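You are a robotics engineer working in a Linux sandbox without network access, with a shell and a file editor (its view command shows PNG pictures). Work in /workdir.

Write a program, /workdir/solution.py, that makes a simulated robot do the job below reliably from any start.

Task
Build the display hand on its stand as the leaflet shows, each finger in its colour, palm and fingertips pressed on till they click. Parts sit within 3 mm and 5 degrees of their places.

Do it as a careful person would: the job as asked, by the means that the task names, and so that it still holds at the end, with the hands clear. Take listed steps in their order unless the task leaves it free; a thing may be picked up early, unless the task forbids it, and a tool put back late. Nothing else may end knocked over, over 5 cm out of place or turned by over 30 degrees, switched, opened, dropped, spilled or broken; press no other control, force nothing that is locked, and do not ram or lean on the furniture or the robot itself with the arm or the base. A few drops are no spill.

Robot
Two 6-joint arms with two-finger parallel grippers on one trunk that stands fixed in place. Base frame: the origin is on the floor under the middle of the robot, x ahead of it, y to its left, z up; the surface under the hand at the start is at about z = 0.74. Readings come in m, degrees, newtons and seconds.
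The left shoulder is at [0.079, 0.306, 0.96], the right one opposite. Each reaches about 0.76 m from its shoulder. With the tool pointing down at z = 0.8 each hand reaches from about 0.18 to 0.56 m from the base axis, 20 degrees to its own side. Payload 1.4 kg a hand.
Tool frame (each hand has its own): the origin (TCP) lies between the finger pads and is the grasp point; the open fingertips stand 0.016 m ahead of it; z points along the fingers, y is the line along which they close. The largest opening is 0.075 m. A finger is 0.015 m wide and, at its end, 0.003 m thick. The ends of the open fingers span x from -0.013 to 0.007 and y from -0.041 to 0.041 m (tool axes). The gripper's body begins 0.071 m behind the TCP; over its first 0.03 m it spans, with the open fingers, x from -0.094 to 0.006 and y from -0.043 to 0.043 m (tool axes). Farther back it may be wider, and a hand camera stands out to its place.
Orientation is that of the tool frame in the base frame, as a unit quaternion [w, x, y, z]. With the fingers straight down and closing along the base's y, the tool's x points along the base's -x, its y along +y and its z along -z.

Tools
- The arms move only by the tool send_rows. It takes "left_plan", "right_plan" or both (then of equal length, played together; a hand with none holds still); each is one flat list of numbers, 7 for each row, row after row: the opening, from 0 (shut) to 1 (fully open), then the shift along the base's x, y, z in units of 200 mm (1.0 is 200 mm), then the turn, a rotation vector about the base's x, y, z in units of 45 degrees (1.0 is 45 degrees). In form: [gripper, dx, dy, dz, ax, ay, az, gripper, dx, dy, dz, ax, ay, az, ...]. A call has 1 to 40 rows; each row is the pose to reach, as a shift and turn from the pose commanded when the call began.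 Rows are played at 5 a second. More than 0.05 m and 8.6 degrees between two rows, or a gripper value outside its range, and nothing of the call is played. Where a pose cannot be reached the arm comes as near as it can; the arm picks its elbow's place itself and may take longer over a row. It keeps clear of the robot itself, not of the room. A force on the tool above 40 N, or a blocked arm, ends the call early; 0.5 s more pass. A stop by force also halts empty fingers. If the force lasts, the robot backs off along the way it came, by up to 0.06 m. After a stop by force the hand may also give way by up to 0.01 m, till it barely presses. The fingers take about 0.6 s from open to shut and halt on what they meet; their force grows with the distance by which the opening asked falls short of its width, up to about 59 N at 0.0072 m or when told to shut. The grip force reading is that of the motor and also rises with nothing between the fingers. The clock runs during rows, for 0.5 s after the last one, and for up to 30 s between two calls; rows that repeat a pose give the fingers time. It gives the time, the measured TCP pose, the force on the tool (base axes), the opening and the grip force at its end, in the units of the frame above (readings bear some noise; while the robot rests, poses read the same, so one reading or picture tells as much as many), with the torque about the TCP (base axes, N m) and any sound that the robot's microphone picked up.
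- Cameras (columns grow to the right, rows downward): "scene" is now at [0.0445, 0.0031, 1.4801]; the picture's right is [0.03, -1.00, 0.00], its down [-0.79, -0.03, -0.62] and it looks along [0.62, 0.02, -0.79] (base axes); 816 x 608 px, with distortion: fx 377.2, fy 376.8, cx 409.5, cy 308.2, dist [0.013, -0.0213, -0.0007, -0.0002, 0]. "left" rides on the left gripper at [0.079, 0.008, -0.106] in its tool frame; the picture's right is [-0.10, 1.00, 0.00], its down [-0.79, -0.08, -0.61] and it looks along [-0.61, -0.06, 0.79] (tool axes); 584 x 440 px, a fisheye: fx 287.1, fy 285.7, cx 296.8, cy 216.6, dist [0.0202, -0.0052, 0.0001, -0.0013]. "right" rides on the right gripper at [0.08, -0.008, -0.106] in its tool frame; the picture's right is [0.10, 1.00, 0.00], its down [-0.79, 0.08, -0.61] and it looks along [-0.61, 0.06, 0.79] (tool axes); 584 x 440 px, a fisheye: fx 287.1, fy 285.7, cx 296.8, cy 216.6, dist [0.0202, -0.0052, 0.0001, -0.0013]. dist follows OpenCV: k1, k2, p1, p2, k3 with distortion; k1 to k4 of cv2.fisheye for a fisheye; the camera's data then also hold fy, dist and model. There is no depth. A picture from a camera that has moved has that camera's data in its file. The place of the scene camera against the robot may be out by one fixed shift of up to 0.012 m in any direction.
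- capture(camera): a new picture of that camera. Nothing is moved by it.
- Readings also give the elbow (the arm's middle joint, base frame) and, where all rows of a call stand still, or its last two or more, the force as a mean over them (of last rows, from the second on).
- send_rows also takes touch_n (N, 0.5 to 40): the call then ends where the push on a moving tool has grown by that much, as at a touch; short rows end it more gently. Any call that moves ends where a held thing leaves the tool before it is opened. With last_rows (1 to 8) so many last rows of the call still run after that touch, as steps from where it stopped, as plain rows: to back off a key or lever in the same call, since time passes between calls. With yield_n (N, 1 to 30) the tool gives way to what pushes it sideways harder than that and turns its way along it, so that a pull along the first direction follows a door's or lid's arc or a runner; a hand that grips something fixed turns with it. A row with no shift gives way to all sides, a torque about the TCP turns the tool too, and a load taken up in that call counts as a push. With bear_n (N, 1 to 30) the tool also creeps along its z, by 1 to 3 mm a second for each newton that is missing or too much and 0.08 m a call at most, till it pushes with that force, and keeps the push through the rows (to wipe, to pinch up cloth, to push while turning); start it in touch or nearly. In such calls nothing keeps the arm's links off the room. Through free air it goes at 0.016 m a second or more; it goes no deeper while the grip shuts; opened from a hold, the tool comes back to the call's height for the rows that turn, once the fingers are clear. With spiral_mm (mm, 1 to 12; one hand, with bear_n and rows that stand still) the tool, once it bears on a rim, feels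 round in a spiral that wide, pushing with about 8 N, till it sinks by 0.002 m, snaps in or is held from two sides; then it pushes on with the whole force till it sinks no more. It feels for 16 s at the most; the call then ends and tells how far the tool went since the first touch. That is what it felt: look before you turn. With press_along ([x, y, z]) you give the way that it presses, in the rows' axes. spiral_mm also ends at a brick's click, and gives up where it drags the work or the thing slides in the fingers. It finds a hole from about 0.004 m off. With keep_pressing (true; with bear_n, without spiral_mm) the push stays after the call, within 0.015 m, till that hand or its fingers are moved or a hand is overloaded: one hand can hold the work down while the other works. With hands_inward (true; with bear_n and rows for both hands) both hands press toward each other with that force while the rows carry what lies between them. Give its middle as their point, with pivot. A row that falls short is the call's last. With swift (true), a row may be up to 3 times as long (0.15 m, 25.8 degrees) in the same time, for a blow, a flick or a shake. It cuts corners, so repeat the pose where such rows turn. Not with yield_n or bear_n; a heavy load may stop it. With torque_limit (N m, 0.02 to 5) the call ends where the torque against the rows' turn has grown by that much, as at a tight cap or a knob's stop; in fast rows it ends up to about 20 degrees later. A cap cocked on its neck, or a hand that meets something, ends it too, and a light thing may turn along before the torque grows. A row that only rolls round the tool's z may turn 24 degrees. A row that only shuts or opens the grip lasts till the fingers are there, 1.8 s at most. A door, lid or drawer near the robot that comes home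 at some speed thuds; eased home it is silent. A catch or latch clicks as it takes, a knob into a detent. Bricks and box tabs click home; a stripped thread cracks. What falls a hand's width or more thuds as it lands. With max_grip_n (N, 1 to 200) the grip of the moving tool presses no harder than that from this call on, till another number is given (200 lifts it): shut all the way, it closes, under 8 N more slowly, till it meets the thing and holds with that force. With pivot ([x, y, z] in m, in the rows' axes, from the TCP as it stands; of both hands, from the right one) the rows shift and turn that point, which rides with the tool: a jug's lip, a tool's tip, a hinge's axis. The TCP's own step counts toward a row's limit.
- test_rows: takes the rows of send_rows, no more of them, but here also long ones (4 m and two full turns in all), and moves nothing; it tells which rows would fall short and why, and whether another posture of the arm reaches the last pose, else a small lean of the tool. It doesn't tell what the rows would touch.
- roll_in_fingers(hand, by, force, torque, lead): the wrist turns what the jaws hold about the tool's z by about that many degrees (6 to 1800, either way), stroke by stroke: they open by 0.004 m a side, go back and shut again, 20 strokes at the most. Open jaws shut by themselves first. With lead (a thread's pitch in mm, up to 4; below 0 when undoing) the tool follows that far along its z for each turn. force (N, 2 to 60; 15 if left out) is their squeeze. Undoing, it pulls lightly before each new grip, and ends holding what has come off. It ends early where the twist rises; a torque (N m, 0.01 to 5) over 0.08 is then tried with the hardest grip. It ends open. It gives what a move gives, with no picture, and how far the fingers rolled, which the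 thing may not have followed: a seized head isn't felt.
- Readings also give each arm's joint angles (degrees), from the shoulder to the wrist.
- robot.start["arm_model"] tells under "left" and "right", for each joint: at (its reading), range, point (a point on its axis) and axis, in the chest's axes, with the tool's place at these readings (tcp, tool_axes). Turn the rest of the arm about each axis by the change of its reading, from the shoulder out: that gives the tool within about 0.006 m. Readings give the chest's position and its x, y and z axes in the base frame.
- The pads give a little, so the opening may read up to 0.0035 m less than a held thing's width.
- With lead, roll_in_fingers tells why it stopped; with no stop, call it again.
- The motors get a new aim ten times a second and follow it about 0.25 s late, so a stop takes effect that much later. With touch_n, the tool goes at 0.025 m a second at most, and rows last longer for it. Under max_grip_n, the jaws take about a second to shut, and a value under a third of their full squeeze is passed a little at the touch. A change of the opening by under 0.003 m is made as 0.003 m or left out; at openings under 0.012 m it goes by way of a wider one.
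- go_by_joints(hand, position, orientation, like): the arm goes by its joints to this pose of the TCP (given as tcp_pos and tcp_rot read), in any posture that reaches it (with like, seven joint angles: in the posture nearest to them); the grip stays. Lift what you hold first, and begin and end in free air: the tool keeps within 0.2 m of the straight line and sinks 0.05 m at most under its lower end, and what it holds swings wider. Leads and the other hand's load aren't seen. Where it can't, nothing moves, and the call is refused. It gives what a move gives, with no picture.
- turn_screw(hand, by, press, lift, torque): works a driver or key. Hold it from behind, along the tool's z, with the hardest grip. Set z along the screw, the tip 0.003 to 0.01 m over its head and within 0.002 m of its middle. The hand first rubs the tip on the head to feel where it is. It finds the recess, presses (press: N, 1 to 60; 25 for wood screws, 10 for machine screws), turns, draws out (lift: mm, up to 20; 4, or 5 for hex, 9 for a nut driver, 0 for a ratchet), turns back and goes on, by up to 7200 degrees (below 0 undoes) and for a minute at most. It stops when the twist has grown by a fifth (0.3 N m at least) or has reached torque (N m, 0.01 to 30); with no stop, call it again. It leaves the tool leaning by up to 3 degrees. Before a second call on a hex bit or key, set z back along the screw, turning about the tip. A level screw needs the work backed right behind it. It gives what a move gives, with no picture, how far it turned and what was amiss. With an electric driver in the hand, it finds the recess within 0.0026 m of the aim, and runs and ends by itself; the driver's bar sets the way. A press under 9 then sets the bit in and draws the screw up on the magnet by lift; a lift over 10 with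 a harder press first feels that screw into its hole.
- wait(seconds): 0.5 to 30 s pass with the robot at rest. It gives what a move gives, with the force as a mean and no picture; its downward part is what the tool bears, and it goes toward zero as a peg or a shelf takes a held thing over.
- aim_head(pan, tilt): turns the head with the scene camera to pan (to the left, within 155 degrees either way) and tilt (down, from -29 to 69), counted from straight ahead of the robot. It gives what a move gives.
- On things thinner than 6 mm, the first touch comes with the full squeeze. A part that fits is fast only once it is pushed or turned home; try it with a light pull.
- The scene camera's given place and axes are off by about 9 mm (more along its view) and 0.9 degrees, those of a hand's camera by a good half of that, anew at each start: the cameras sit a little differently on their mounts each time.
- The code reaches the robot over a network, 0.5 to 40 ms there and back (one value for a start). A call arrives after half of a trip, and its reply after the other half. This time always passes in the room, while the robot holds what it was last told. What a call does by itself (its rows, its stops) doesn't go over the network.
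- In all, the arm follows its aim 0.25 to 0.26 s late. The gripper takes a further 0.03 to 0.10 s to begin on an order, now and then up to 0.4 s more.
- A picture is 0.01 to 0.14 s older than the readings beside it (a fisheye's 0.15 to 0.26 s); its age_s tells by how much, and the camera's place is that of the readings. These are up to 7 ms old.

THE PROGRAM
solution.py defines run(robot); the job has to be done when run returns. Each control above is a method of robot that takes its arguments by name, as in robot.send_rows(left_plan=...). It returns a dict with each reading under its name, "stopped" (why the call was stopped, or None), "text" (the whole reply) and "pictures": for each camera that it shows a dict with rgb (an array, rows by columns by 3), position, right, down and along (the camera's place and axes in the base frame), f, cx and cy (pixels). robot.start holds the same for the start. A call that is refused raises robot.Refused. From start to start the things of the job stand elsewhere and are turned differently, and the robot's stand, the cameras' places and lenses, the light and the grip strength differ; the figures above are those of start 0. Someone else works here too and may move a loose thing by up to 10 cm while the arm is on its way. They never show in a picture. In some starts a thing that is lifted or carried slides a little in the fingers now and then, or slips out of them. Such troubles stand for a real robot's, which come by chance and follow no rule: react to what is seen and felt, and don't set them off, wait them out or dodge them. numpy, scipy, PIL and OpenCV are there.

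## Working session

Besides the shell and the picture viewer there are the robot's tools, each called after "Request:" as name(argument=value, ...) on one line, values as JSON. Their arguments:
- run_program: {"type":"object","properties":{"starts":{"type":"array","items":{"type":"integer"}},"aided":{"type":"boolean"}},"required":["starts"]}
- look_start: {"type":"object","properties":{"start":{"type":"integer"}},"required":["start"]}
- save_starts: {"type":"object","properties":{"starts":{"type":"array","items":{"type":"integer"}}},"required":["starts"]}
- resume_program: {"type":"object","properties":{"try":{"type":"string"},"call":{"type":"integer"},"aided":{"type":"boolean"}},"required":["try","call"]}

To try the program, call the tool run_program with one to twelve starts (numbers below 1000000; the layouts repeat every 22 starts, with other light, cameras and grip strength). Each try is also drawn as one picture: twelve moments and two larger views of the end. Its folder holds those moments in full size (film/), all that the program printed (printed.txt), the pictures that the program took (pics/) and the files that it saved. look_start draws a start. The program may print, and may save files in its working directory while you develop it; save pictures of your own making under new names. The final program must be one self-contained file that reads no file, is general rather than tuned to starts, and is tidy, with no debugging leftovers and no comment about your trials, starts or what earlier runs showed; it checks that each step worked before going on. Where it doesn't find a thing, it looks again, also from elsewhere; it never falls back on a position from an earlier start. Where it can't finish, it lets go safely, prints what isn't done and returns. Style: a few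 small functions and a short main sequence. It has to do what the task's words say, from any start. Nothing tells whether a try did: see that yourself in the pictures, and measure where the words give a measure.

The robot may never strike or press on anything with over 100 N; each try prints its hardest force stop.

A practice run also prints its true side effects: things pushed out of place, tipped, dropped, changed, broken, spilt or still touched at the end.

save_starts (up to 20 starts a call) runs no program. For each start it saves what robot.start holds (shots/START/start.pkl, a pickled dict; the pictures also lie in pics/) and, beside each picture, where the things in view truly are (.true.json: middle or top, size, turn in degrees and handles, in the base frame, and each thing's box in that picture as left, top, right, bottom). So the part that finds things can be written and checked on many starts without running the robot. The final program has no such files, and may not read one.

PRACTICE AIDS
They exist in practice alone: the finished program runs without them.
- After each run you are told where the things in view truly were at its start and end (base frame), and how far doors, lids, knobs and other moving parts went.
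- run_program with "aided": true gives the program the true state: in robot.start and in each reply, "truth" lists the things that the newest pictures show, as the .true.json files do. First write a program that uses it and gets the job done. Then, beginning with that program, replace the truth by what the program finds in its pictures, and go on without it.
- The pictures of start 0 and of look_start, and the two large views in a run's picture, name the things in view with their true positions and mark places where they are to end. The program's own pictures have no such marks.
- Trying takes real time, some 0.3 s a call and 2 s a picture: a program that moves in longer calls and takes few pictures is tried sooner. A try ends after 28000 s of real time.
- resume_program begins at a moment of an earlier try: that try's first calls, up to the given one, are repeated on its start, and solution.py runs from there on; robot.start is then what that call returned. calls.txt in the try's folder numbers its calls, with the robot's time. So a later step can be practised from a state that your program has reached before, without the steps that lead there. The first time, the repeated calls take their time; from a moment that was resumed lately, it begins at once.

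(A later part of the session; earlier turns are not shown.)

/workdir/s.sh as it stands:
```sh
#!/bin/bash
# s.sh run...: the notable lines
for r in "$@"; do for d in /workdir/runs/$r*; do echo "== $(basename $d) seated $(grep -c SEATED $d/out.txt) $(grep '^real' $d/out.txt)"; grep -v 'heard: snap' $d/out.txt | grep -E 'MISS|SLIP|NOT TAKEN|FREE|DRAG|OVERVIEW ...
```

```bash
cd /workdir; N=25 ./s.sh 021
```

```text
== 021_start14 seated 16 real 503 in calls 379 calls 459 looks 134
MOVE long purple segment r50 stop[0.46 -0.12]up cost 0.3 0.2 h 0 from [0.68 -0.01] call 20
 NOW long purple segment [0.45 -0.12 0.75] [0. 0. 1.] 
FREE wrist ring [0.69 -0.08 0.75] call 61
MOVE palm l80 stop[0.46 0.46]up cost 1.0 0.9 h 0 from [0.66 -0.2] call 61
 NOW palm [0.46 0.46 0.77] [0. 0. 1.] 
 OVERVIEW []
 OVERVIEW ['wrist ring']
 MISS (0, 0) [1.89 0.47 66.84] [-2.2, 0.7, 2.7]
MOVE fingertip 3 l-90 stop[0.44 0.29]lying cost 0.3 4.1 h 0 from [0.41 0.12] call 408
 NOW fingertip 3 [0.44 0.3 0.75] [-0. 1. 0.] 
 OVERVIEW []
MOVE fingertip 2 l140/150 stop[0.37 -0.11]lying cost 1.3 5.1 h 0 from [0.7 0.07] call 446
 NOT TAKEN width 0.0
 NOW fingertip 2 [0.7 0.07 0.75] [-0.39 0.92 0.] lost
 OVERVIEW ['fingertip 2']
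FREE fingertip 2 [0.73 0.05 0.75] call 459
END ['fingertip 2']
Stopped: the fingertip 2 can't be reached. Not fitted: fingertip.
== 021_start21 seated 17 real 617 in calls 427 calls 481 looks 145
FREE fingertip 3 [0.72 -0.06 0.75] call 20
MOVE palm r50 stop[0.3 0.22]up cost 0.2 0.2 h 0 from [0.68 -0.17] call 20
 NOW palm [0.3 0.22 0.77] [0. 0. 1.] 
 OVERVIEW ['fingertip 3']
FREE fingertip 3 [0.72 -0.06 0.75] call 36
DRAG fingertip 3 right [0.72 -0.06 0.75] call 36
 NOW [0.73 -0.07 0.75] False
FREE fingertip 3 [0.73 -0.07 0.75] call 43
DRAG fingertip 3 right [0.73 -0.07 0.75] call 43
 NOW [0.72 -0.06 0.75] False
 NOT TAKEN width 0
 NOW cuff [0.53 0.2 0.75] [0. 0. 1.] 
 NOT TAKEN width 0
 NOW cuff [0.52 0.22 0.75] [0. 0. 1.] 
 OVERVIEW []
 MISS (0, 0) [1.24 1.99 22.9] [1.6, 1.7, 3.8]
 OVERVIEW []
MOVE fingertip 5 r90 stop[0.38 -0.18]lying cost 0.3 3.9 h 0 from [0.48 -0.37] call 346
 NOW fingertip 5 [0.39 -0.18 0.75] [1. -0.02 0.] 
 OVERVIEW []
MOVE fingertip 1 r90/270 stop[0.43 -0.29]lying cost 0.6 4.2 h 0 from [0.47 -0.07] call 406
 NOW fingertip 1 [0.44 -0.3 0.75] [0.7 -0.72 0.] 
 OVERVIEW []
 OVERVIEW ['fingertip 1']
MOVE fingertip 3 r140/30 stop[0.33 -0.01]lying cost 1.6 4.9 h 0 from [0.72 -0.06] call 443
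== 021_start3 seated 15 real 1123 in calls 740 calls 826 looks 227
 MISS (0, 0) [-2.3 14.69 19.52] [0.7, 2.2, 1.2]
 OVERVIEW []
 OVERVIEW []
 ! 298 None ["right hand out of reach, approached as far as the arm can: row 4 (row 4: the arm would meet the robot's body; short by 0.019 m and 3.0 d
 MISS (0, 0) [-0.75 -1.36 2.15] [-0.7, -1.5, 9.6]
 ! 302 None ["right hand out of reach, approached as far as the arm can: row 2 (row 2: the arm would meet the robot's body; short by 0.01 m and 2.0 de
 MISS (0, 0) [-0.11 -0.92 1.72] [-2.1, -4.0, 11.3]
 ! 305 None ["right hand out of reach, approached as far as the arm can: row 1 (row 1: the arm would meet the robot's body; short by 0.01 m and 1.0 de
 ! 311 stopped in row 3 (right hand): the arm was blocked; the commanded pose is now the measured one ["right hand out of reach, approached as far as 
 MISS (0, 1.2) [-0.05 0.28 9.15] [-1.1, -0.1, 1.3]
 ! 327 stopped in row 5 (right hand): the arm was blocked; the commanded pose is now the measured one ["right hand out of reach, approached as far as 
 MISS (0, -1.2) [-0.16 -0.14 6.78] [0.4, 0.6, -0.2]
 ! 334 None ["right hand out of reach, approached as far as the arm can: row 4 (row 4: the arm would meet the robot's body; short by 0.004 m and 1.0 d
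 MISS (1.2, 0) [-1.05 -0.84 1.19] [0.7, -0.1, 10.6]
 ! 338 stopped in row 3 (right hand): the arm was blocked; the commanded pose is now the measured one ["right hand out of reach, approached as far as 
 MISS (-1.2, 0) [0.25 0.04 8.5] [0.8, 0.1, 1.9]
 ! 345 stopped in row 6 (right hand): the arm was blocked; the commanded pose is now the measured one ["right hand out of reach, approached as far as 
 MISS (0, 0) [0.28 -0.69 7.1] [-1.3, 0.6, 0.6]
 NOW fingertip 1 [0.34 -0.21 0.75] [0.82 0.57 0.] 
 ! 372 stopped in row 6 (right hand): the arm was blocked; the commanded pose is now the measured one ["right hand out of reach, approached as far as 
 MISS (0, 0) [-0.01 -1.93 5.55] [-0.9, 0.5, 1.0]
 ! 377 stopped in row 5 (right hand): the arm was blocked; the commanded pose is now the measured one ["right hand out of reach, approached as far as 
 MISS (0, 0) [-1.33 -0.03 5.1] [0.1, 0.2, 2.2]
 ! 384 stopped in row 6 (right hand): the arm was blocked; the commanded pose is now the measured one ["right hand out of reach, approached as far as 
 MISS (0, 1.2) [-0.71 -1.22 5.83] [-1.6, 0.5, 0.4]
Stopped: the fingertip doesn't go on. Not fitted: fingertip, fingertip.
== 021_start4 seated 17 real 719 in calls 537 calls 556 looks 159
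FREE wrist ring [0.75 -0.04 0.75] call 40
MOVE palm r40 stop[0.3 0.17]up cost 0.1 0.1 h 0 from [0.59 -0.1] call 40
 NOW palm [0.3 0.16 0.77] [0. 0. 1.] 
FREE wrist ring [0.75 -0.04 0.75] call 55
DRAG wrist ring right [0.75 -0.04 0.75] call 55
 NOW [0.75 -0.04 0.75] False
FREE wrist ring [0.75 -0.04 0.75] call 61
DRAG wrist ring right [0.75 -0.04 0.75] call 61
 NOW [0.75 -0.04 0.75] True
 OVERVIEW ['wrist ring']
FREE wrist ring [0.73 -0.04 0.76] call 66
DRAG wrist ring right [0.73 -0.04 0.76] call 66
 NOW [0.75 -0.04 0.76] False
FREE wrist ring [0.75 -0.04 0.76] call 69
DRAG wrist ring right [0.75 -0.04 0.76] call 69
 NOW [0.75 -0.04 0.75] False
FREE wrist ring [0.75 -0.04 0.75] call 71
DRAG wrist ring right [0.75 -0.04 0.75] call 71
 NOW [0.69 -0.06 0.75] False
 OVERVIEW []
 OVERVIEW ['wrist ring']
 MISS (0, 0) [-0.39 1.6 27.38] [2.1, -0.4, 6.5]
 MISS (0, 0) [1.35 -2.35 6.37] [0.5, 0.8, 0.9]
 MISS (0, 0) [2.37 -2.24 6.34] [-3.7, -1.0, 1.5]
 MISS (0, 1.2) [0.1 -1.89 6.35] [4.6, 1.0, 0.5]
== 021_start5 seated 11 real 628 in calls 399 calls 504 looks 162
 OVERVIEW []
 ! 197 None ["left hand out of reach, approached as far as the arm can: row 1 (row 1: the arm would meet the robot's body; short by 0.009 m and 0.0 de
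 ! 199 None ["left hand out of reach, approached as far as the arm can: row 1 (row 1: the arm would meet the robot's body; short by 0.021 m and 1.0 de
 ! 200 None ["left hand out of reach, approached as far as the arm can: row 1 (row 1: the arm would meet the robot's body; short by 0.021 m and 1.0 de
 ! 201 None ["left hand out of reach, approached as far as the arm can: row 1 (row 1: the arm would meet the robot's body; short by 0.02 m and 1.0 deg
 ! 202 None ["left hand out of reach, approached as far as the arm can: row 1 (row 1: the arm would meet the robot's body; short by 0.021 m and 1.0 de
 NOT TAKEN width 0.0
 NOW long purple segment [0.31 0.15 0.75] [0. 0. 1.] lost
 OVERVIEW ['long purple segment']
 ! 208 None ["left hand out of reach, approached as far as the arm can: row 15 (row 15: the arm would meet the robot's body; short by 0.028 m and 4.0 
 ! 210 None ["left hand out of reach, approached as far as the arm can: row 1 (row 1: the arm would meet the robot's body; short by 0.012 m and 1.0 de
 ! 212 None ["left hand out of reach, approached as far as the arm can: row 1 (row 1: the arm would meet the robot's body; short by 0.025 m and 4.0 de
 ! 213 None ["left hand out of reach, approached as far as the arm can: row 1 (row 1: the arm would meet the robot's body; short by 0.026 m and 4.0 de
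 ! 214 None ["left hand out of reach, approached as far as the arm can: row 1 (row 1: the arm would meet the robot's body; short by 0.024 m and 4.0 de
 ! 215 None ["left hand out of reach, approached as far as the arm can: row 1 (row 1: the arm would meet the robot's body; short by 0.025 m and 4.0 de
 NOT TAKEN width 0.0
 NOW long purple segment [0.31 0.15 0.75] [0. 0. 1.] lost
 OVERVIEW ['long purple segment']
 OVERVIEW []
 OVERVIEW ['short purple segment']
 NOW short purple segment [0.68 0.08 0.75] [0.98 0.18 0.] 
MOVE short purple segment l140/60 stop[0.34 -0.08]lying cost 1.2 4.9 h 0 from [0.68 0.08] call 341
 NOT TAKEN width 0.0175
 NOW short purple segment [0.68 0.08 0.75] [0.98 0.18 0.] lost
 OVERVIEW ['short purple segment']
Stopped: the short purple segment doesn't go on. Not fitted: short purple segment, fingertip, fingertip, fingertip, fingertip, fingertip.
== 021_start6 seated 17 real 481 in calls 393 calls 434 looks 129
 MISS (0, 0) [0.35 0.69 67.18] [-0.4, 1.1, 4.8]
 MISS (0, 0) [-0.32 0.04 66.38] [-0.1, 0.3, 4.6]
 MISS (0, 1.2) [0.7 1.56 67.33] [-2.1, -1.9, 3.0]
 MISS (0, -1.2) [0.49 -0.17 66.48] [2.1, 2.9, 5.3]
 MISS (0, 0) [-0.3 -0.63 48.02] [4.8, -1.9, 1.1]
 MISS (0, 0) [0.68 -0.28 48.41] [-0.8, 0.0, 5.4]
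 OVERVIEW []
 OVERVIEW []
MOVE fingertip 5 r-90 stop[0.29 0.01]lying cost 0.3 3.9 h 0 from [0.28 -0.13] call 393
 NOW fingertip 5 [0.29 -0. 0.75] [-0.03 -1. 0.] 
 OVERVIEW []
== 021_start7 seated 14 real 576 in calls 414 calls 534 looks 154
 NOT TAKEN width 0.0525
 NOW long orange segment [0.52 0.22 0.76] [0. 0. 1.] 
 NOT TAKEN width 0.0525
 NOW long orange segment [0.57 0.19 0.76] [0. 0. 1.] 
 MISS (0, 0) [2.14 0.6 56.62] [1.2, 1.3, 3.1]
 ! 321 None ["right hand out of reach, approached as far as the arm can: row 6 (row 6: the arm would meet the robot's body; short by 0.013 m and 5.0 d
 ! 323 None ["right hand out of reach, approached as far as the arm can: row 1 (row 1: the arm would meet the robot's body; short by 0.012 m and 3.0 d
 ! 325 None ["right hand out of reach, approached as far as the arm can: row 1 (row 1: the arm would meet the robot's body; short by 0.029 m and 6.0 d
 ! 326 None ["right hand out of reach, approached as far as the arm can: row 1 (row 1: the arm would meet the robot's body; short by 0.028 m and 6.0 d
 ! 327 None ["right hand out of reach, approached as far as the arm can: row 1 (row 1: the arm would meet the robot's body; short by 0.03 m and 6.0 de
 ! 328 None ["right hand out of reach, approached as far as the arm can: row 1 (row 1: the arm would meet the robot's body; short by 0.029 m and 6.0 d
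 NOT TAKEN width 0.0
 NOW fingertip 5 [0.21 -0.1 0.75] [-0.88 0.48 0.] lost
 OVERVIEW ['fingertip 5']
 ! 336 None ["right hand out of reach, approached as far as the arm can: row 7 (row 7: the arm would meet the robot's body; short by 0.017 m and 6.0 d
 ! 338 None ["right hand out of reach, approached as far as the arm can: row 1 (row 1: the arm would meet the robot's body; short by 0.013 m and 3.0 d
 ! 340 None ["right hand out of reach, approached as far as the arm can: row 1 (row 1: the arm would meet the robot's body; short by 0.021 m and 4.0 d
 ! 341 None ["right hand out of reach, approached as far as the arm can: row 1 (row 1: the arm would meet the robot's body; short by 0.021 m and 4.0 d
 ! 342 None ["right hand out of reach, approached as far as the arm can: row 1 (row 1: the arm would meet the robot's body; short by 0.021 m and 4.0 d
 ! 343 None ["right hand out of reach, approached as far as the arm can: row 1 (row 1: the arm would meet the robot's body; short by 0.021 m and 4.0 d
 NOT TAKEN width 0.0
 NOW fingertip 5 [0.21 -0.1 0.75] [-0.86 0.5 0.] lost
 OVERVIEW ['fingertip 5']
 ! 351 None ["right hand out of reach, approached as far as the arm can: row 5 (row 5: the arm would meet the robot's body; short by 0.014 m and 5.0 d
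 ! 353 None ["right hand out of reach, approached as far as the arm can: row 1 (row 1: the arm would meet the robot's body; short by 0.012 m and 4.0 d
Stopped: the fingertip doesn't go on. Not fitted: fingertip, fingertip, fingertip.
== 021_start8 seated 17 real 470 in calls 381 calls 431 looks 126
 MISS (0, 0) [0.33 0.88 57.62] [-0.3, -0.1, 2.2]
 MISS (0, 0) [1.28 1.42 60.39] [2.6, -0.2, 7.0]
 MISS (0, 1.2) [0.33 1.65 59.84] [-0.6, -0.6, 6.8]
MOVE fingertip 1 r140/90 stop[0.36 0.04]lying cost 1.2 5.1 h 0 from [0.67 -0.26] call 389
 NOW fingertip 1 [0.35 0.04 0.75] [-0.74 0.67 0.] 
 NOT TAKEN width 0.0205
 NOW fingertip 1 [0.32 0.08 0.75] [-0.65 0.76 0.] 
 NOT TAKEN width 0.0205
 NOW fingertip 1 [0.31 0.09 0.75] [-0.61 0.79 0.] 
 OVERVIEW []
```

```bash
cd /workdir && wc -l src/*.py && cat src/a_base.py src/b_see.py
```

```text
  192 src/a_base.py
  604 src/b_see.py
  219 src/c_move.py
  157 src/d_plan.py
  314 src/e_job.py
 1486 total
"""Builds the display hand on its stand: cuff, wrist ring, palm, long and short segments, fingertips.

One Kalman filter holds the poses of all parts together with the errors of both arms and their
cameras, and is fed with the parts' outlines in every picture. Grips are chosen by inverse
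kinematics and a clearance model; a part that can't go straight to its place is set down in between.
"""
import itertools
from functools import partial
from typing import NamedTuple

import cv2
import numpy as np
from scipy.spatial import ConvexHull, cKDTree
from scipy.spatial.transform import Rotation

MM, DEG = 0.001, np.pi / 180
TABLE = 0.74
UP = np.array([0, 0, 1.0])
SIDE = {"left": 1, "right": -1}


# ---------------------------------------------------------------- geometry

def unit(v):
    return v / np.linalg.norm(v, axis=-1, keepdims=True)


def turn(x=0.0, y=0.0, z=0.0):
    """The rotation matrix of a rotation vector."""
    return cv2.Rodrigues(np.array([x, y, z], float))[0]


def frame(p=(0, 0, 0), R=np.eye(3)):
    T = np.eye(4)
    T[:3, :3], T[:3, 3] = R, p
    return T


def inverse(T):
    return frame(-T[:3, :3].T @ T[:3, 3], T[:3, :3].T)


def apply(T, points):
    return np.asarray(points) @ T[:3, :3].T + T[:3, 3]


def rotvec(R):
    return Rotation.from_matrix(R[:3, :3]).as_rotvec()


def adjoint(T):
    A = np.zeros((6, 6))
    A[:3, :3] = A[3:, 3:] = T[:3, :3]
    A[:3, 3:] = np.cross(T[:3, 3], T[:3, :3].T).T
    return A


def heading(v):
    return np.arctan2(v[1], v[0])


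def wrap(angle, period=2 * np.pi):
    return (angle + period / 2) % period - period / 2


# ---------------------------------------------------------------- arm kinematics

UPPER_ARM, FOREARM, WRIST = 0.264, np.array([-0.06, 0, 0.245]), 0.0739
WRIST_TO_TCP = np.array([0.044, 0, 0.1663])
LOWEST, HIGHEST = np.radians([-140, -88, 14, -88, -88, -118]), np.radians([140, 118, 175, 88, 88, 118])


def shoulder(hand):
    return np.array([0.06, 0.3 * SIDE[hand], 0.96])


def tool_axes(yaw, lean):
    """Fingers down and closing level, leaning toward the direction yaw."""
    return turn(z=yaw) @ turn(y=np.pi - lean)


def forward(hand, q):
    """The tool's frame, and a point and an axis for each joint."""
    R = turn(z=q[0])
    points, across = [shoulder(hand), shoulder(hand) + 0.02 * R[:, 0]], R[:, 1]
    for angle, link in zip(q[1:4], (UPPER_ARM * UP, FOREARM, WRIST * UP)):
        R = R @ turn(y=angle)
        points.append(points[-1] + R @ link)
    swing, R = R[:, 0], R @ turn(x=q[4]) @ turn(z=q[5])
    return (frame(points[-1] + R @ WRIST_TO_TCP, R), np.array(points + points[-1:]),
            np.array([UP, across, across, across, swing, R[:, 2]]))


def joints_for(hand, T):
    """The joint angles that give a tool frame; None beyond the arm's length."""
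    w = apply(T, -WRIST_TO_TCP) - shoulder(hand)
    M = turn(z=-heading(w)) @ T[:3, :3]
    pitch = np.arctan2(M[0, 2], M[2, 2]) % (2 * np.pi)
    r, z = np.hypot(w[0], w[1]) - 0.02 - WRIST * np.sin(pitch), w[2] - WRIST * np.cos(pitch)
    fore = np.linalg.norm(FOREARM)
    cosine = (r * r + z * z - UPPER_ARM ** 2 - fore ** 2) / (2 * UPPER_ARM * fore)
    if abs(cosine) > 1:
        return None
    bend = np.arccos(cosine)
    lift = np.arctan2(r, z) - np.arctan2(fore * np.sin(bend), UPPER_ARM + fore * cosine)
    elbow = bend + np.arctan2(-FOREARM[0], FOREARM[2])
    return np.array([heading(w), lift, elbow, pitch - lift - elbow, -np.arcsin(M[1, 2]), np.arctan2(M[1, 0], M[1, 1])])


def gravity_torque(hand, q):
    T, points, axes = forward(hand, q)
    masses = np.array([0, 1.47, 0.98, 0.47, 0.40, 0.85])
    centres = np.vstack([(points[:-1] + points[1:]) / 2, apply(T, [-0.03, 0, -0.097])])
    moments = np.cumsum((masses[:, None] * centres)[::-1], 0)[::-1] - np.cumsum(masses[::-1])[::-1, None] * points
    return (np.cross(moments, -9.81 * UP) * axes).sum(1)


# ---------------------------------------------------------------- shapes

class Solid:
    """A convex piece, given by its corners in mm. The outline of a shiny one isn't measured."""

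    def __init__(self, corners, shiny=False):
        self.corners, self.shiny = np.asarray(corners, float) * MM, shiny
        self.planes = np.unique(ConvexHull(self.corners).equations.round(6), axis=0)
        self.middle = (self.corners.min(0) + self.corners.max(0)) / 2
        self.reach = np.linalg.norm(self.corners - self.middle, axis=1).max()

    def distances(self, points):
        return points @ self.planes[:, :3].T + self.planes[:, 3]

    def skin(self, step=4 * MM):
        """Points spread over the surface."""
        axes = [np.linspace(a, b, int((b - a) / step) + 2) for a, b in zip(self.corners.min(0), self.corners.max(0))]
        grid = np.stack(np.meshgrid(*axes), -1).reshape(-1, 3)
        d = self.distances(grid)
        return (grid - self.planes[d.argmax(1), :3] * d.max(1)[:, None])[abs(d.max(1)) < step / 2]

    def entered_at(self, origin, rays):
        """How far along each ray the solid begins; infinite for a miss."""
        rate = rays @ self.planes[:, :3].T + 1e-12
        t = -self.distances(origin) / rate
        near, far = np.where(rate < 0, t, 0).max(1), np.where(rate > 0, t, np.inf).min(1)
        return np.where(near < far, near, np.inf)


def lathe(profile, x=0, sides=32, shiny=False):
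    angles = np.arange(sides) * 2 * np.pi / sides
    return Solid([(x + r * np.cos(a), r * np.sin(a), z) for r, z in profile for a in angles], shiny)


def bead(diameter, height, chamfer):
    r = diameter / 2
    return lathe([(r - chamfer, 0), (r, chamfer), (r, height - chamfer), (r - chamfer, height)])


def slab(outline, thickness, shiny=False):
    return Solid([(x, y, z) for x, z in outline for y in (-thickness / 2, thickness / 2)], shiny)


def box(xs, ys, zs, shiny=False):
    return Solid(list(itertools.product(xs, ys, zs)), shiny)


# finger colour: (pin's x on the palm, height of its foot, lengths of its segments), in mm
DIGITS = {"orange": (-62, 35, (34,)), "red": (-36, 69, (31, 18)), "yellow": (-12, 69, (36, 22)),
          "green": (12, 69, (32, 19)), "purple": (36, 69, (25, 15))}
PIN_RADIUS, PIN_STUB = 3, 11
PLATE, CUFF_HEIGHT, RING_HEIGHT, TENON_TOP = 14, 24, 14, 74
PLATE_CORNERS = [(sx * (75 - i), sy * (50 - j), z) for sx in (1, -1) for sy in (1, -1)
                 for z, i, j in ((0, 2, 2), (2, 2, 0), (2, 0, 2), (12, 2, 0), (12, 0, 2), (PLATE, 2, 2))]
STAND_SHAPE = [Solid(PLATE_CORNERS), lathe([(9, PLATE), (9, 52)], sides=12, shiny=True),
               box((-7.5, 7.5), (-4, 4), (52, TENON_TOP), shiny=True)]
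CUFF_SHAPE = [lathe([(26.8, 0), (27.05, 2.4), (27.05, 10.5), (25, 17.8), (22.9, 23.3), (21, CUFF_HEIGHT)])]
RING_SHAPE = [bead(38.05, RING_HEIGHT, 2.9)]
TIP_SHAPE = [lathe([(8.45, 0), (8.87, 0.45), (8.87, 12.3), (8, 16), (6.05, 19), (3.05, 21)])]
PALM_SHAPE = [slab([(-27.3, 0), (27.3, 0), (46.7, 26.7), (46.7, 69), (-46.7, 69), (-46.7, 26.7)], 24.3),
              slab([(-27.3, 0), (0, 0), (0, 34.9), (-71.7, 34.9), (-71.7, 25.7)], 24.3)]
PALM_SHAPE += [lathe([(PIN_RADIUS, foot), (PIN_RADIUS, foot + sum(lengths) + PIN_STUB)], x, 8, shiny=True)
               for x, foot, lengths in DIGITS.values()]

# One finger's outline as its camera sees it: (x, distance from the pad's face, z) in the tool's axes, in mm.
FINGER = np.array([(6.5, 23.2, -52.1), (6.1, 21.3, -45.9), (6.1, 13.9, -28), (6.1, 7.6, -13), (5.5, 5.6, 0), (5.9, 2.6, 15.3),
                   (4.6, 0, 16), (-6, 0, 16), (-19.3, 0, 1), (-28.8, 0, -14), (-38.9, 0, -29)])
FINGER_PIECES = [[(x, y, z) for z, back, thick in levels for x in (6, back) for y in (0, thick)]
                 for levels in ([(16, -6, 2.8), (1, -19.3, 5.5), (-13, -28.3, 7.6)], [(-13, -28.3, 7.6), (-45, -55, 21.3)],
                                [(-45, -55, 21.3), (-71, -94, 24)])]
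FINGER_SOLIDS = {side: [Solid(np.multiply(piece, (1, side, 1))) for piece in FINGER_PIECES] for side in (1, -1)}
GRIPPER_SOLIDS = [box((-96, 8), (-52, 52), (-112, -55)), box((62, 93), (-26, 26), (-122, -92)),
                  box((0, 80), (-18, 18), (-135, -105)), lathe([(36, -205), (36, -110)], -44, 8)]
LINK_SOLIDS = [lathe([(radius, -50), (radius, length + 50)], sides=8, shiny=True) for radius, length in ((65, 264), (75, 252), (55, 74))]
OPEN = 0.075


# ---------------------------------------------------------------- pictures

WOOD = np.array([215.0, 160, 115])
GAMMA = 1.4
# colour: (range of hue, least saturation, how far outside the true outline its edge shows in px)
COLOURS = {"red": ((-12, 15), 0.68, 0), "orange": ((15, 30), 0.74, 0), "yellow": ((30, 52), 0.72, 0),
           "green": ((75, 135), 0.45, 0), "teal": ((155, 187), 0.45, -0.2), "blue": ((190, 222), 0.45, -0.22),
           "purple": ((255, 335), 0.38, 0), "white": (None, None, -0.1), "dark": (None, None, -0.15)}


def white_balance(rgb):
    """The gains that give the table's wood its standard colour."""
    pixels = rgb[::3, ::3].reshape(-1, 3) + 1.0
    r, g, b = pixels.T
    wood = (r > 90) & (r > 1.08 * g) & (g > 1.02 * b) & (r < 1.9 * g) & (r < 3.2 * b) & (r > 1.3 * b) & (r < 254)
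    return (WOOD / np.median(pixels[wood], 0) if wood.sum() > 500 else np.ones(3)).astype(np.float32)


def sample(image, uv):
    uv = uv.astype(np.float32)
    return cv2.remap(image, uv[..., 0], uv[..., 1], cv2.INTER_LINEAR, borderMode=cv2.BORDER_REPLICATE)


class Picture:
    """One picture with its lens. Points are given in the camera's axes."""

    def __init__(self, shot, gain):
        self.fisheye, self.k = shot["model"] == "fisheye", np.array(shot["dist"], float)
        self.focal, self.centre = np.array([shot["f"], shot["fy"]]), np.array([shot["cx"], shot["cy"]])
        self.size = np.array(shot["rgb"].shape[1::-1])
        self.rgb = shot["rgb"] * gain / np.float32(255)
        self.linear = self.rgb ** np.float32(GAMMA)
        self.hsv = cv2.split(cv2.cvtColor(cv2.GaussianBlur(self.rgb, (0, 0), 0.7), cv2.COLOR_RGB2HSV))
        self.masks = {}

    def pixels(self, X):
        k = self.k
        if self.fisheye:
            r = np.hypot(X[..., 0], X[..., 1]) + 1e-12
            angle = np.arctan2(r, X[..., 2])
            a = np.minimum(angle ** 2, 1.8)
            scale = angle * (1 + a * (k[0] + a * (k[1] + a * (k[2] + a * k[3])))) / r
            return X[..., :2] * scale[..., None] * self.focal + self.centre
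        m = X[..., :2] / X[..., 2:]
        a = np.minimum((m * m).sum(-1, keepdims=True), 2.2)
        skew = 2 * m * (m @ k[[3, 2]])[..., None] + a * k[[3, 2]]
        return (m * (1 + a * (k[0] + a * (k[1] + a * k[4]))) + skew) * self.focal + self.centre

    def rays(self, uv):
        m = (uv - self.centre) / self.focal
        for _ in range(5):
            r = np.linalg.norm(m, axis=-1, keepdims=True) + 1e-12
            ray = np.concatenate([m / r * np.sin(r), np.cos(r)] if self.fisheye else [m, np.ones_like(r)], -1)
            m = m + (uv - self.pixels(ray)) / self.focal
        return unit(ray)

    def slopes(self, X, normals):
        """How far the pixels of X move along their normals for each twist of the thing."""
        moved = self.pixels(X + 1e-5 * np.eye(3)[:, None]) - self.pixels(X)
        g = (moved * normals).sum(-1).T / 1e-5
        return np.hstack([g, np.cross(X, g)])

    def shows(self, uv):
        inside = ((uv > 5) & (uv < self.size - 6)).all(-1)
        return inside & (np.linalg.norm(uv - self.centre, axis=-1) < (290 if self.fisheye else np.inf))

    def mask(self, colour, lax=False):
        """Where a colour shows; if lax, also where it may show in shade or sheen."""
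        if (colour, lax) not in self.masks:
            hue, saturation, value = self.hsv
            if colour == "dark":
                mask = (value < 0.45) & (saturation * value < 0.16)
            elif colour == "white":
                mask = (value > 0.42 - 0.12 * lax) * np.clip((0.42 - saturation) / 0.14, 0, 1)
            elif colour == "wood":
                mask = (hue > 12) & (hue < 42) & (saturation > 0.25) & (saturation < 0.72) & (value > 0.35)
            else:
                (low, high), least, _ = COLOURS[colour]
                wider, paler, darkest = (6, 0.05, 0.12) if high < 60 else (25, 0.25, 0.06)
                mask = (hue - low + wider * lax) % 360 < high - low + 2 * wider * lax
                mask &= (saturation > least - paler * lax) & (value > darkest)
            self.masks[colour, lax] = mask.astype(np.float32)
        return self.masks[colour, lax]

    def blobs(self, colour):
        """The middle and the area of each patch of a colour."""
        mask = cv2.morphologyEx(self.mask(colour), cv2.MORPH_CLOSE, np.ones((3, 3)))
        outlines = cv2.findContours(mask.astype(np.uint8), cv2.RETR_LIST, cv2.CHAIN_APPROX_NONE)[0]
        moments = [cv2.moments(o) for o in outlines if cv2.contourArea(o, True) < -10]
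        return [(np.array([m["m10"], m["m01"]]) / m["m00"], m["m00"]) for m in moments]

    def outline(self, corners):
        """Points along the outline of a convex piece, their pixels and their outward normals."""
        ahead = unit(corners.mean(0))
        depth = corners @ ahead
        if depth.min() < 0.005 or ahead[2] < 0.3:
            return np.zeros((0, 3)), np.zeros((0, 2)), np.zeros((0, 2))
        right = unit(np.array([ahead[2], 0, -ahead[0]]))
        flat = corners @ np.array([right, np.cross(ahead, right)]).T / depth[:, None] * self.focal[0]
        start = cv2.convexHull(flat.astype(np.float32), returnPoints=False)[:, 0]
        end = np.roll(start, -1)
        run = np.r_[0, np.cumsum(np.linalg.norm(flat[end] - flat[start], axis=1) + 1e-9)]
        count = int(np.clip(run[-1] / 2.5, 20, 200))
        at = np.interp((np.arange(count) + 0.5) / count * run[-1], run, np.arange(len(run)))
        first, last = corners[start[at.astype(int)]], corners[end[at.astype(int)]]
        return self.along(first + (last - first) * (at % 1)[:, None], last - first)

    def along(self, X, tangents):
        uv = self.pixels(X)
        return X, uv, unit(self.pixels(X + 1e-4 * unit(tangents)) - uv)[:, ::-1] * (1, -1)

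    def match(self, colour, uv, normals, reach):
        """The shift at which an outline best holds a colour and has none of it outside, and how well."""
        step = max(1, reach / 14)
        shifts = np.mgrid[-reach:reach + 0.1:step, -reach:reach + 0.1:step].reshape(2, -1).T
        band = np.clip(np.ptp(uv, axis=0).max() / 12, 1.5, 3 + step) * normals
        at, masks = uv + shifts[:, None], (self.mask(colour), self.mask(colour, lax=True))
        scores = np.maximum(*((sample(mask, at - band) - sample(mask, at + band)).mean(1) for mask in masks))
        near = scores >= scores.max() - 0.03
        near &= np.linalg.norm(shifts - shifts[scores.argmax()], axis=1) <= 3 * step
        return scores.max(), shifts[near].mean(0)

    def edges(self, colour, uv, normals, reach):
        """How far out along each normal the edge of a colour lies; nan where there is none."""
< truncated lines 326-551 >
...       entry = solid.entered_at(inverse(S)[:3, 3], rays @ S[:3, :3])
                    colour = "white" if solid.shiny else other.colour if other else "dark"
                    alike[entry < nearest], nearest = colour == thing.colour, np.minimum(nearest, entry)
            seen &= ~alike & (nearest > depth + 1 * MM)
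        seen &= outer
        return X[seen], uv[seen], normals[seen], seen.sum() / max(outer.sum(), 1)

    def relative(self, thing):
        view = inverse(self.camera.pose())
        return view @ thing.pose(), adjoint(view) @ (thing.twists() - self.camera.twists())

    def sight_roughly(self):
        """Looks for each thing, the largest first, as far around its place as the filter leaves open."""
        eye, found, solids = self.camera.pose()[:3, 3], [], self.solids_in_view()
        known = [thing for thing in self.things if thing.known and not thing.lost]
        for thing in sorted(known, key=lambda t: np.linalg.norm(t.middle() - eye) / t.solids[0].reach):
            T, J = self.relative(thing)
            X, uv, normals, share = self.contour(thing, T, solids)
            if share < 0.3 or len(uv) < 12 or np.linalg.norm(T[:3, 3]) > (0.55 if self.picture.fisheye else 2):
                continue
            if share > 0.7:
                self.expected.add(thing)
            G = self.picture.slopes(np.tile(X.mean(0), (2, 1)), np.eye(2)) @ J
            doubt = np.sqrt(np.linalg.eigvalsh(G @ self.belief.P @ G.T)[1])
            score, shift = self.picture.match(thing.colour, uv, normals, np.clip(3.5 * doubt, 2, 60))
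            if score > (0.55 if doubt > 3 else 0.4) and (share > 0.55 or doubt < 3):
                found.append(thing)
                if doubt > 1:
                    weight = (1 + 0.015 * np.ptp(uv, axis=0).max()) ** -2
                    self.belief.fuse((self.belief.x, self.belief.P), weight * G.T @ G, weight * G.T @ shift)
                    solids = self.solids_in_view()
        return found

    def evidence(self, colour, X, uv, normals, reach):
        """What the edges near an outline say of its twist, allowing for an unknown blur and shift; and their fit."""
        offsets = self.picture.edges(colour, uv, normals, reach)
        trust = np.where((apply(self.camera.pose(), X)[:, 2] < TABLE + 3 * MM) & (colour == "dark"), 0.2, 1)
        weights = trust * np.nan_to_num(1 / (1 + (offsets / (0.4 * reach)) ** 2) ** 2)
        A = np.hstack([self.picture.slopes(X, normals), normals, np.ones((len(X), 1))])
        weighted = A.T * weights / 0.5 ** 2
        H, b = weighted @ A + np.diag([0] * 6 + [0.2 ** -2] * 3), weighted @ np.nan_to_num(offsets)
        K = H[:6, 6:] @ np.linalg.inv(H[6:, 6:])
        return H[:6, :6] - K @ H[6:, :6], b[:6] - K @ b[6:], weights.sum() / trust.sum()

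    def sight_closely(self, things, prior, reaches=(5, 3, 2, 2)):
        for reach in reaches:
            H, b, solids, self.fits = np.zeros_like(prior[1]), np.zeros_like(prior[0]), self.solids_in_view(), {}
            for thing in things:
                T, J = self.relative(thing)
                X, uv, normals, _ = self.contour(thing, T, solids)
                if len(uv) >= 10:
                    Ht, bt, self.fits[thing] = self.evidence(thing.colour, X, uv, normals, reach)
                    H, b = H + J.T @ Ht @ J, b + J.T @ bt
            self.belief.fuse(prior, H, b)

    def try_pose(self, thing, T, solids):
        """Slides and spins a pose on the table till its outline lies on the picture's edges."""
        view = inverse(self.camera.pose())
        for reach in (4, 3, 2, 2):
            X, uv, normals, share = self.contour(thing, view @ T, solids)
            if share < 0.55 or len(uv) < 10:
                return 0, T
            H, b, fit = self.evidence(thing.colour, X, uv, normals, reach)
            pivot = frame(apply(T, thing.solids[0].middle))
            J = adjoint(view @ pivot)[:, [0, 1, 2, 5]]
            x = np.linalg.solve(J.T @ H @ J + np.diag([1e4, 1e4, 1e5, 30]), J.T @ b)
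            T = pivot @ frame(x[:3], turn(z=x[3])) @ inverse(pivot) @ T
        return fit if sample(self.picture.mask("wood"), uv[None] + 4 * normals).mean() > 0.4 else 0, T

    def candidates(self, thing):
        """(fit, pose) for each patch of its colour that could be this thing lying on the table."""
        camera, solids = self.camera.pose(), self.solids_in_view()
        rests, out = thing.resting_poses(), []
        for middle, area in self.picture.blobs(thing.colour):
            ray = camera[:3, :3] @ self.picture.rays(middle)
            span = (TABLE + thing.height / 2 - camera[2, 3]) / min(ray[2], -1e-3)
            spot, size = camera[:3, 3] + span * ray, thing.solids[0].reach / span * self.picture.focal[0]
            beside_card = np.linalg.norm(np.cross(self.world.fixtures - camera[:3, 3], ray), axis=1).min(initial=1) < 0.01
            if beside_card or not (0.25 < area / size ** 2 < 8 and 0.1 < spot[0] < 0.9 and abs(spot[1]) < 0.75):
                continue
            guesses = []
            for rest in rests:
                T = frame(np.r_[spot[:2], 0]) @ rest
                _, uv, normals, share = self.contour(thing, inverse(camera) @ T, [])
                if share > 0.55:
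                    score, shift = self.picture.match(thing.colour, uv, normals, np.ceil(0.3 * size))
                    ray = camera[:3, :3] @ self.picture.rays(middle + shift)
                    moved = camera[:3, 3] + (spot[2] - camera[2, 3]) / ray[2] * ray
                    guesses.append((score, frame(moved - spot) @ T))
            guesses = sorted((g for g in guesses if g[0] > 0.4), key=lambda g: -g[0])[:6]
            out += sorted((self.try_pose(thing, T, solids) for _, T in guesses), key=lambda c: -c[0])[:1]
        return out

    def recover(self, missing):
        """Gives patches that nothing explains to the missing things that they fit best."""
        offers = [(fit, thing, T) for thing in missing for fit, T in self.candidates(thing) if fit > 0.55]
        near = lambda thing, T: 0.1 * min(np.linalg.norm((thing.pose() - T)[:2, 3]), 0.2) / 0.2 * thing.known
        found = []
        for fit, thing, T in sorted(offers, key=lambda o: near(*o[1:]) - o[0]):
            spot = apply(T, thing.solids[0].middle)
            if thing.name == "stand" and thing.known:
                if np.linalg.norm(thing.middle() - spot) > 0.15:
                    continue
                T = T @ frame(R=turn(z=np.pi * (T[:3, 0] @ thing.pose()[:3, 0] < 0)))
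            if thing not in found and all(np.linalg.norm(other.middle() - spot) > 0.75 * (other.radius + thing.radius)
                                          for other in self.things if other.known and not other.lost and other.parent is not thing):
                T[2, 3] = TABLE - (thing.solids[0].corners @ T[2, :3]).min()
                thing.lay(T, 20)
                found.append(thing)
        return found

    def reconsider(self, thing):
        """Tries the other ways in which a round thing may lie, once it is seen from nearer than before."""
        distance, solids = np.linalg.norm(thing.middle() - self.camera.pose()[:3, 3]), self.solids_in_view()
        if distance < 0.85 * thing.judged_from:
            spot = frame(thing.middle() * (1, 1, 0))
            tried = [self.try_pose(thing, T, solids) for T in [thing.pose()] + [spot @ T for T in thing.resting_poses()[::3]]]
            fit, T = max(tried, key=lambda t: t[0])
            if fit > tried[0][0] + 0.02 and fit > 0.6 and T[:3, 2] @ thing.pose()[:3, 2] < 0.97:
                thing.lay(T, 3)
                self.sight_closely([thing], (self.belief.x.copy(), self.belief.P.copy()), (2, 2))
            thing.judged_from = distance if fit > 0.6 else thing.judged_from

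    def study(self):
        """Corrects the filter by all that shows, looks for what is missing, and tells how well each thing fits."""
        for slack in (4, 0):
            prior = self.belief.x.copy(), self.belief.P.copy()
            found = self.sight_roughly()
            self.sight_closely(found, prior)
            doubtful = [thing for thing in self.things if self.fits.get(thing, thing not in self.expected) < 0.45]
            if not (doubtful and slack):
                break
            self.belief.x, self.belief.P = prior
            for thing in doubtful:
                thing.unsettle(slack)
        if any(thing in self.fits for thing in doubtful):
            self.sight_closely([thing for thing in found if thing not in doubtful], prior, (2, 2))
        fits = self.fits
        for thing in self.things:
            if thing in self.expected and thing.parent is None:
                thing.lost = thing not in found
                if thing in found:
                    self.reconsider(thing)
        found = self.recover([thing for thing in self.things if thing.lost or not thing.known])
        if found:
            self.sight_closely(found, (self.belief.x.copy(), self.belief.P.copy()), (3, 2))
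        self.fits = {**fits, **self.fits}
        for thing in self.fits:
            thing.unsettle(0.1)
        return self.fits

    def upright_card(self):
        """Points over the leaflet, whose foot is the lower edge of a large white patch at the back."""
        mask = cv2.morphologyEx((self.picture.mask("white") > 0.5).astype(np.uint8), cv2.MORPH_CLOSE, np.ones((5, 5)))
        cv2.drawContours(mask, cv2.findContours(mask, cv2.RETR_EXTERNAL, cv2.CHAIN_APPROX_SIMPLE)[0], -1, 1, -1)
        mask = cv2.morphologyEx(mask, cv2.MORPH_OPEN, np.ones((61, 31)))
        camera = self.camera.pose()
        rays = self.picture.rays(np.argwhere(mask[:-1, ::4] > mask[1:, ::4])[:, ::-1] * (4.0, 1)) @ camera[:3, :3].T
        feet = camera[:3, 3] + rays * (TABLE - camera[2, 3]) / rays[:, 2:]
        feet = feet[(feet[:, 0] > 0.55) & (feet[:, 0] < 0.95) & (abs(feet[:, 1]) < 0.7)]
        return (feet[:, None] + np.arange(0, 0.26, 0.01)[:, None] * UP).reshape(-1, 3)

    def measure_mount(self, width):
        """Corrects a hand camera's place on its gripper by the outline of the two open fingers."""
        at = np.arange(0.1, len(FINGER) - 1, 0.125)
        steps = np.diff(FINGER, axis=0)[at.astype(int)]
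        points = (FINGER[at.astype(int)] + steps * (at % 1)[:, None]) * MM + (0, width / 2, 0)
        points, steps = np.vstack([points, points * (1, -1, 1)]), np.vstack([-steps, steps * (1, -1, 1)])
        prior, view = (self.belief.x.copy(), self.belief.P.copy()), inverse(self.camera.local())
        X, _, normals = self.picture.along(apply(view, points), steps @ view[:3, :3].T)
        shifts = np.mgrid[-16:17:2, -16:17:2, -20:21:2].reshape(3, -1).T * MM
        uv = self.picture.pixels(X[::2] - (shifts @ view[:3, :3].T)[:, None])
        light = np.minimum(cv2.GaussianBlur(self.picture.hsv[2], (0, 0), 1.5), 0.6)
        scores = (sample(light, uv + 3 * normals[::2]) - sample(light, uv - 3 * normals[::2])).mean(1)
        self.belief.x[self.camera.block][:3] += shifts[(scores - 0.4 * np.linalg.norm(shifts, axis=1)).argmax()]
        for reach in (5, 3, 2, 2):
            view = inverse(self.camera.local())
            H, b, fit = self.evidence("dark", *self.picture.along(apply(view, points), steps @ view[:3, :3].T), reach)
            J = adjoint(inverse(self.camera.pose())) @ (self.camera.parent.twists() - self.camera.twists())
            self.belief.fuse(prior, J.T @ H @ J, J.T @ b)
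        return fit


def kit(belief):
    """All things of the job, by name."""
    things = [Thing(belief, "stand", "dark", STAND_SHAPE), Thing(belief, "cuff", "teal", CUFF_SHAPE),
              Thing(belief, "wrist ring", "dark", RING_SHAPE), Thing(belief, "palm", "white", PALM_SHAPE)]
    for colour, (_, _, lengths) in DIGITS.items():
        things += [Thing(belief, f"{kind} {colour} segment", colour, [bead(diameter, length, 2)])
                   for kind, diameter, length in zip(("long", "short"), (20.8, 19.05), lengths)]
    things += [Thing(belief, f"fingertip {n + 1}", "blue", TIP_SHAPE) for n in range(len(DIGITS))]
    return {thing.name: thing for thing in things}


def tool_reading(reading, hand):
    w, x, y, z = reading[hand + "_tcp_rot"]
    return frame(reading[hand + "_tcp_pos"], Rotation.from_quat([x, y, z, w]).as_matrix())


def joint_reading(reading, hand):
    """The joint angles, sharpened by the finer reading of the tool's position."""
    sign = -SIDE[hand]
    q = np.radians(np.delete(reading[hand + "_joint angles"], 2) - (0, 0, 0, 0, 90, 0)) * (sign, 1, 1, 1, sign, sign)
    T, points, axes = forward(hand, q)
    J = np.cross(axes, T[:3, 3] - points).T
    return q + J.T @ np.linalg.solve(J @ J.T + 0.02 * np.eye(3), reading[hand + "_tcp_pos"] - T[:3, 3])


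def camera_reading(shot):
    U, _, V = np.linalg.svd(np.array([shot["right"], shot["down"], shot["along"]]).T)
    return frame(shot["position"], U @ V)


class World:
    """All that is known of the things, the arms and the cameras."""

    def __init__(self, robot):
        self.robot, self.belief = robot, Belief()
        self.reading = start = robot.start
        shots = start["pictures"]
        self.things, self.fixtures = kit(self.belief), np.zeros((0, 3))
        self.gains = {name: white_balance(shot["rgb"]) for name, shot in shots.items()}
        self.cameras = {name: Node(self.belief) for name in shots}
        self.cameras["scene"].put(None, camera_reading(shots["scene"]), [10, 10, 10, 0.7, 0.7, 0.7])
        self.arms = {hand: ArmModel(self.belief, hand, joint_reading(start, hand)) for hand in SIDE}
        for hand, arm in self.arms.items():
            mount = inverse(tool_reading(start, hand)) @ camera_reading(shots[hand])
            self.cameras[hand].put(arm, mount, [5, 5, 5, 0.3, 0.3, 0.3])
            self.sight(hand, shots[hand]).measure_mount(start[hand + "_width"])

    def take(self, reading):
        self.reading = reading
        for hand, arm in self.arms.items():
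            q = joint_reading(reading, hand)
            if abs(q - arm.q).max() > 0.05 * DEG:
                arm.moved_to(q)

    def loose(self):
        """The parts that are still on the table."""
        return [thing for thing in self.things.values() if thing.parent is None and thing.name != "stand"]

    def cloud(self, *without):
        """Points all over the things that the arms have to keep clear of."""
        return np.vstack([self.fixtures] + [apply(t.pose(), t.skin) for t in self.things.values() if t.known and t not in without])

    def look(self, name):
        return self.sight(name).study()

    def sight(self, name, shot=None):
        shot = shot or self.robot.capture(camera=name)["pictures"][name]
        view = inverse(self.cameras[name].pose())
        screens = [(solid, view @ T) for hand, arm in self.arms.items() for solid, T in arm.solids(self.reading[hand + "_width"], hand == name)]
        return Sight(self, Picture(shot, self.gains[name]), self.cameras[name], screens)
```

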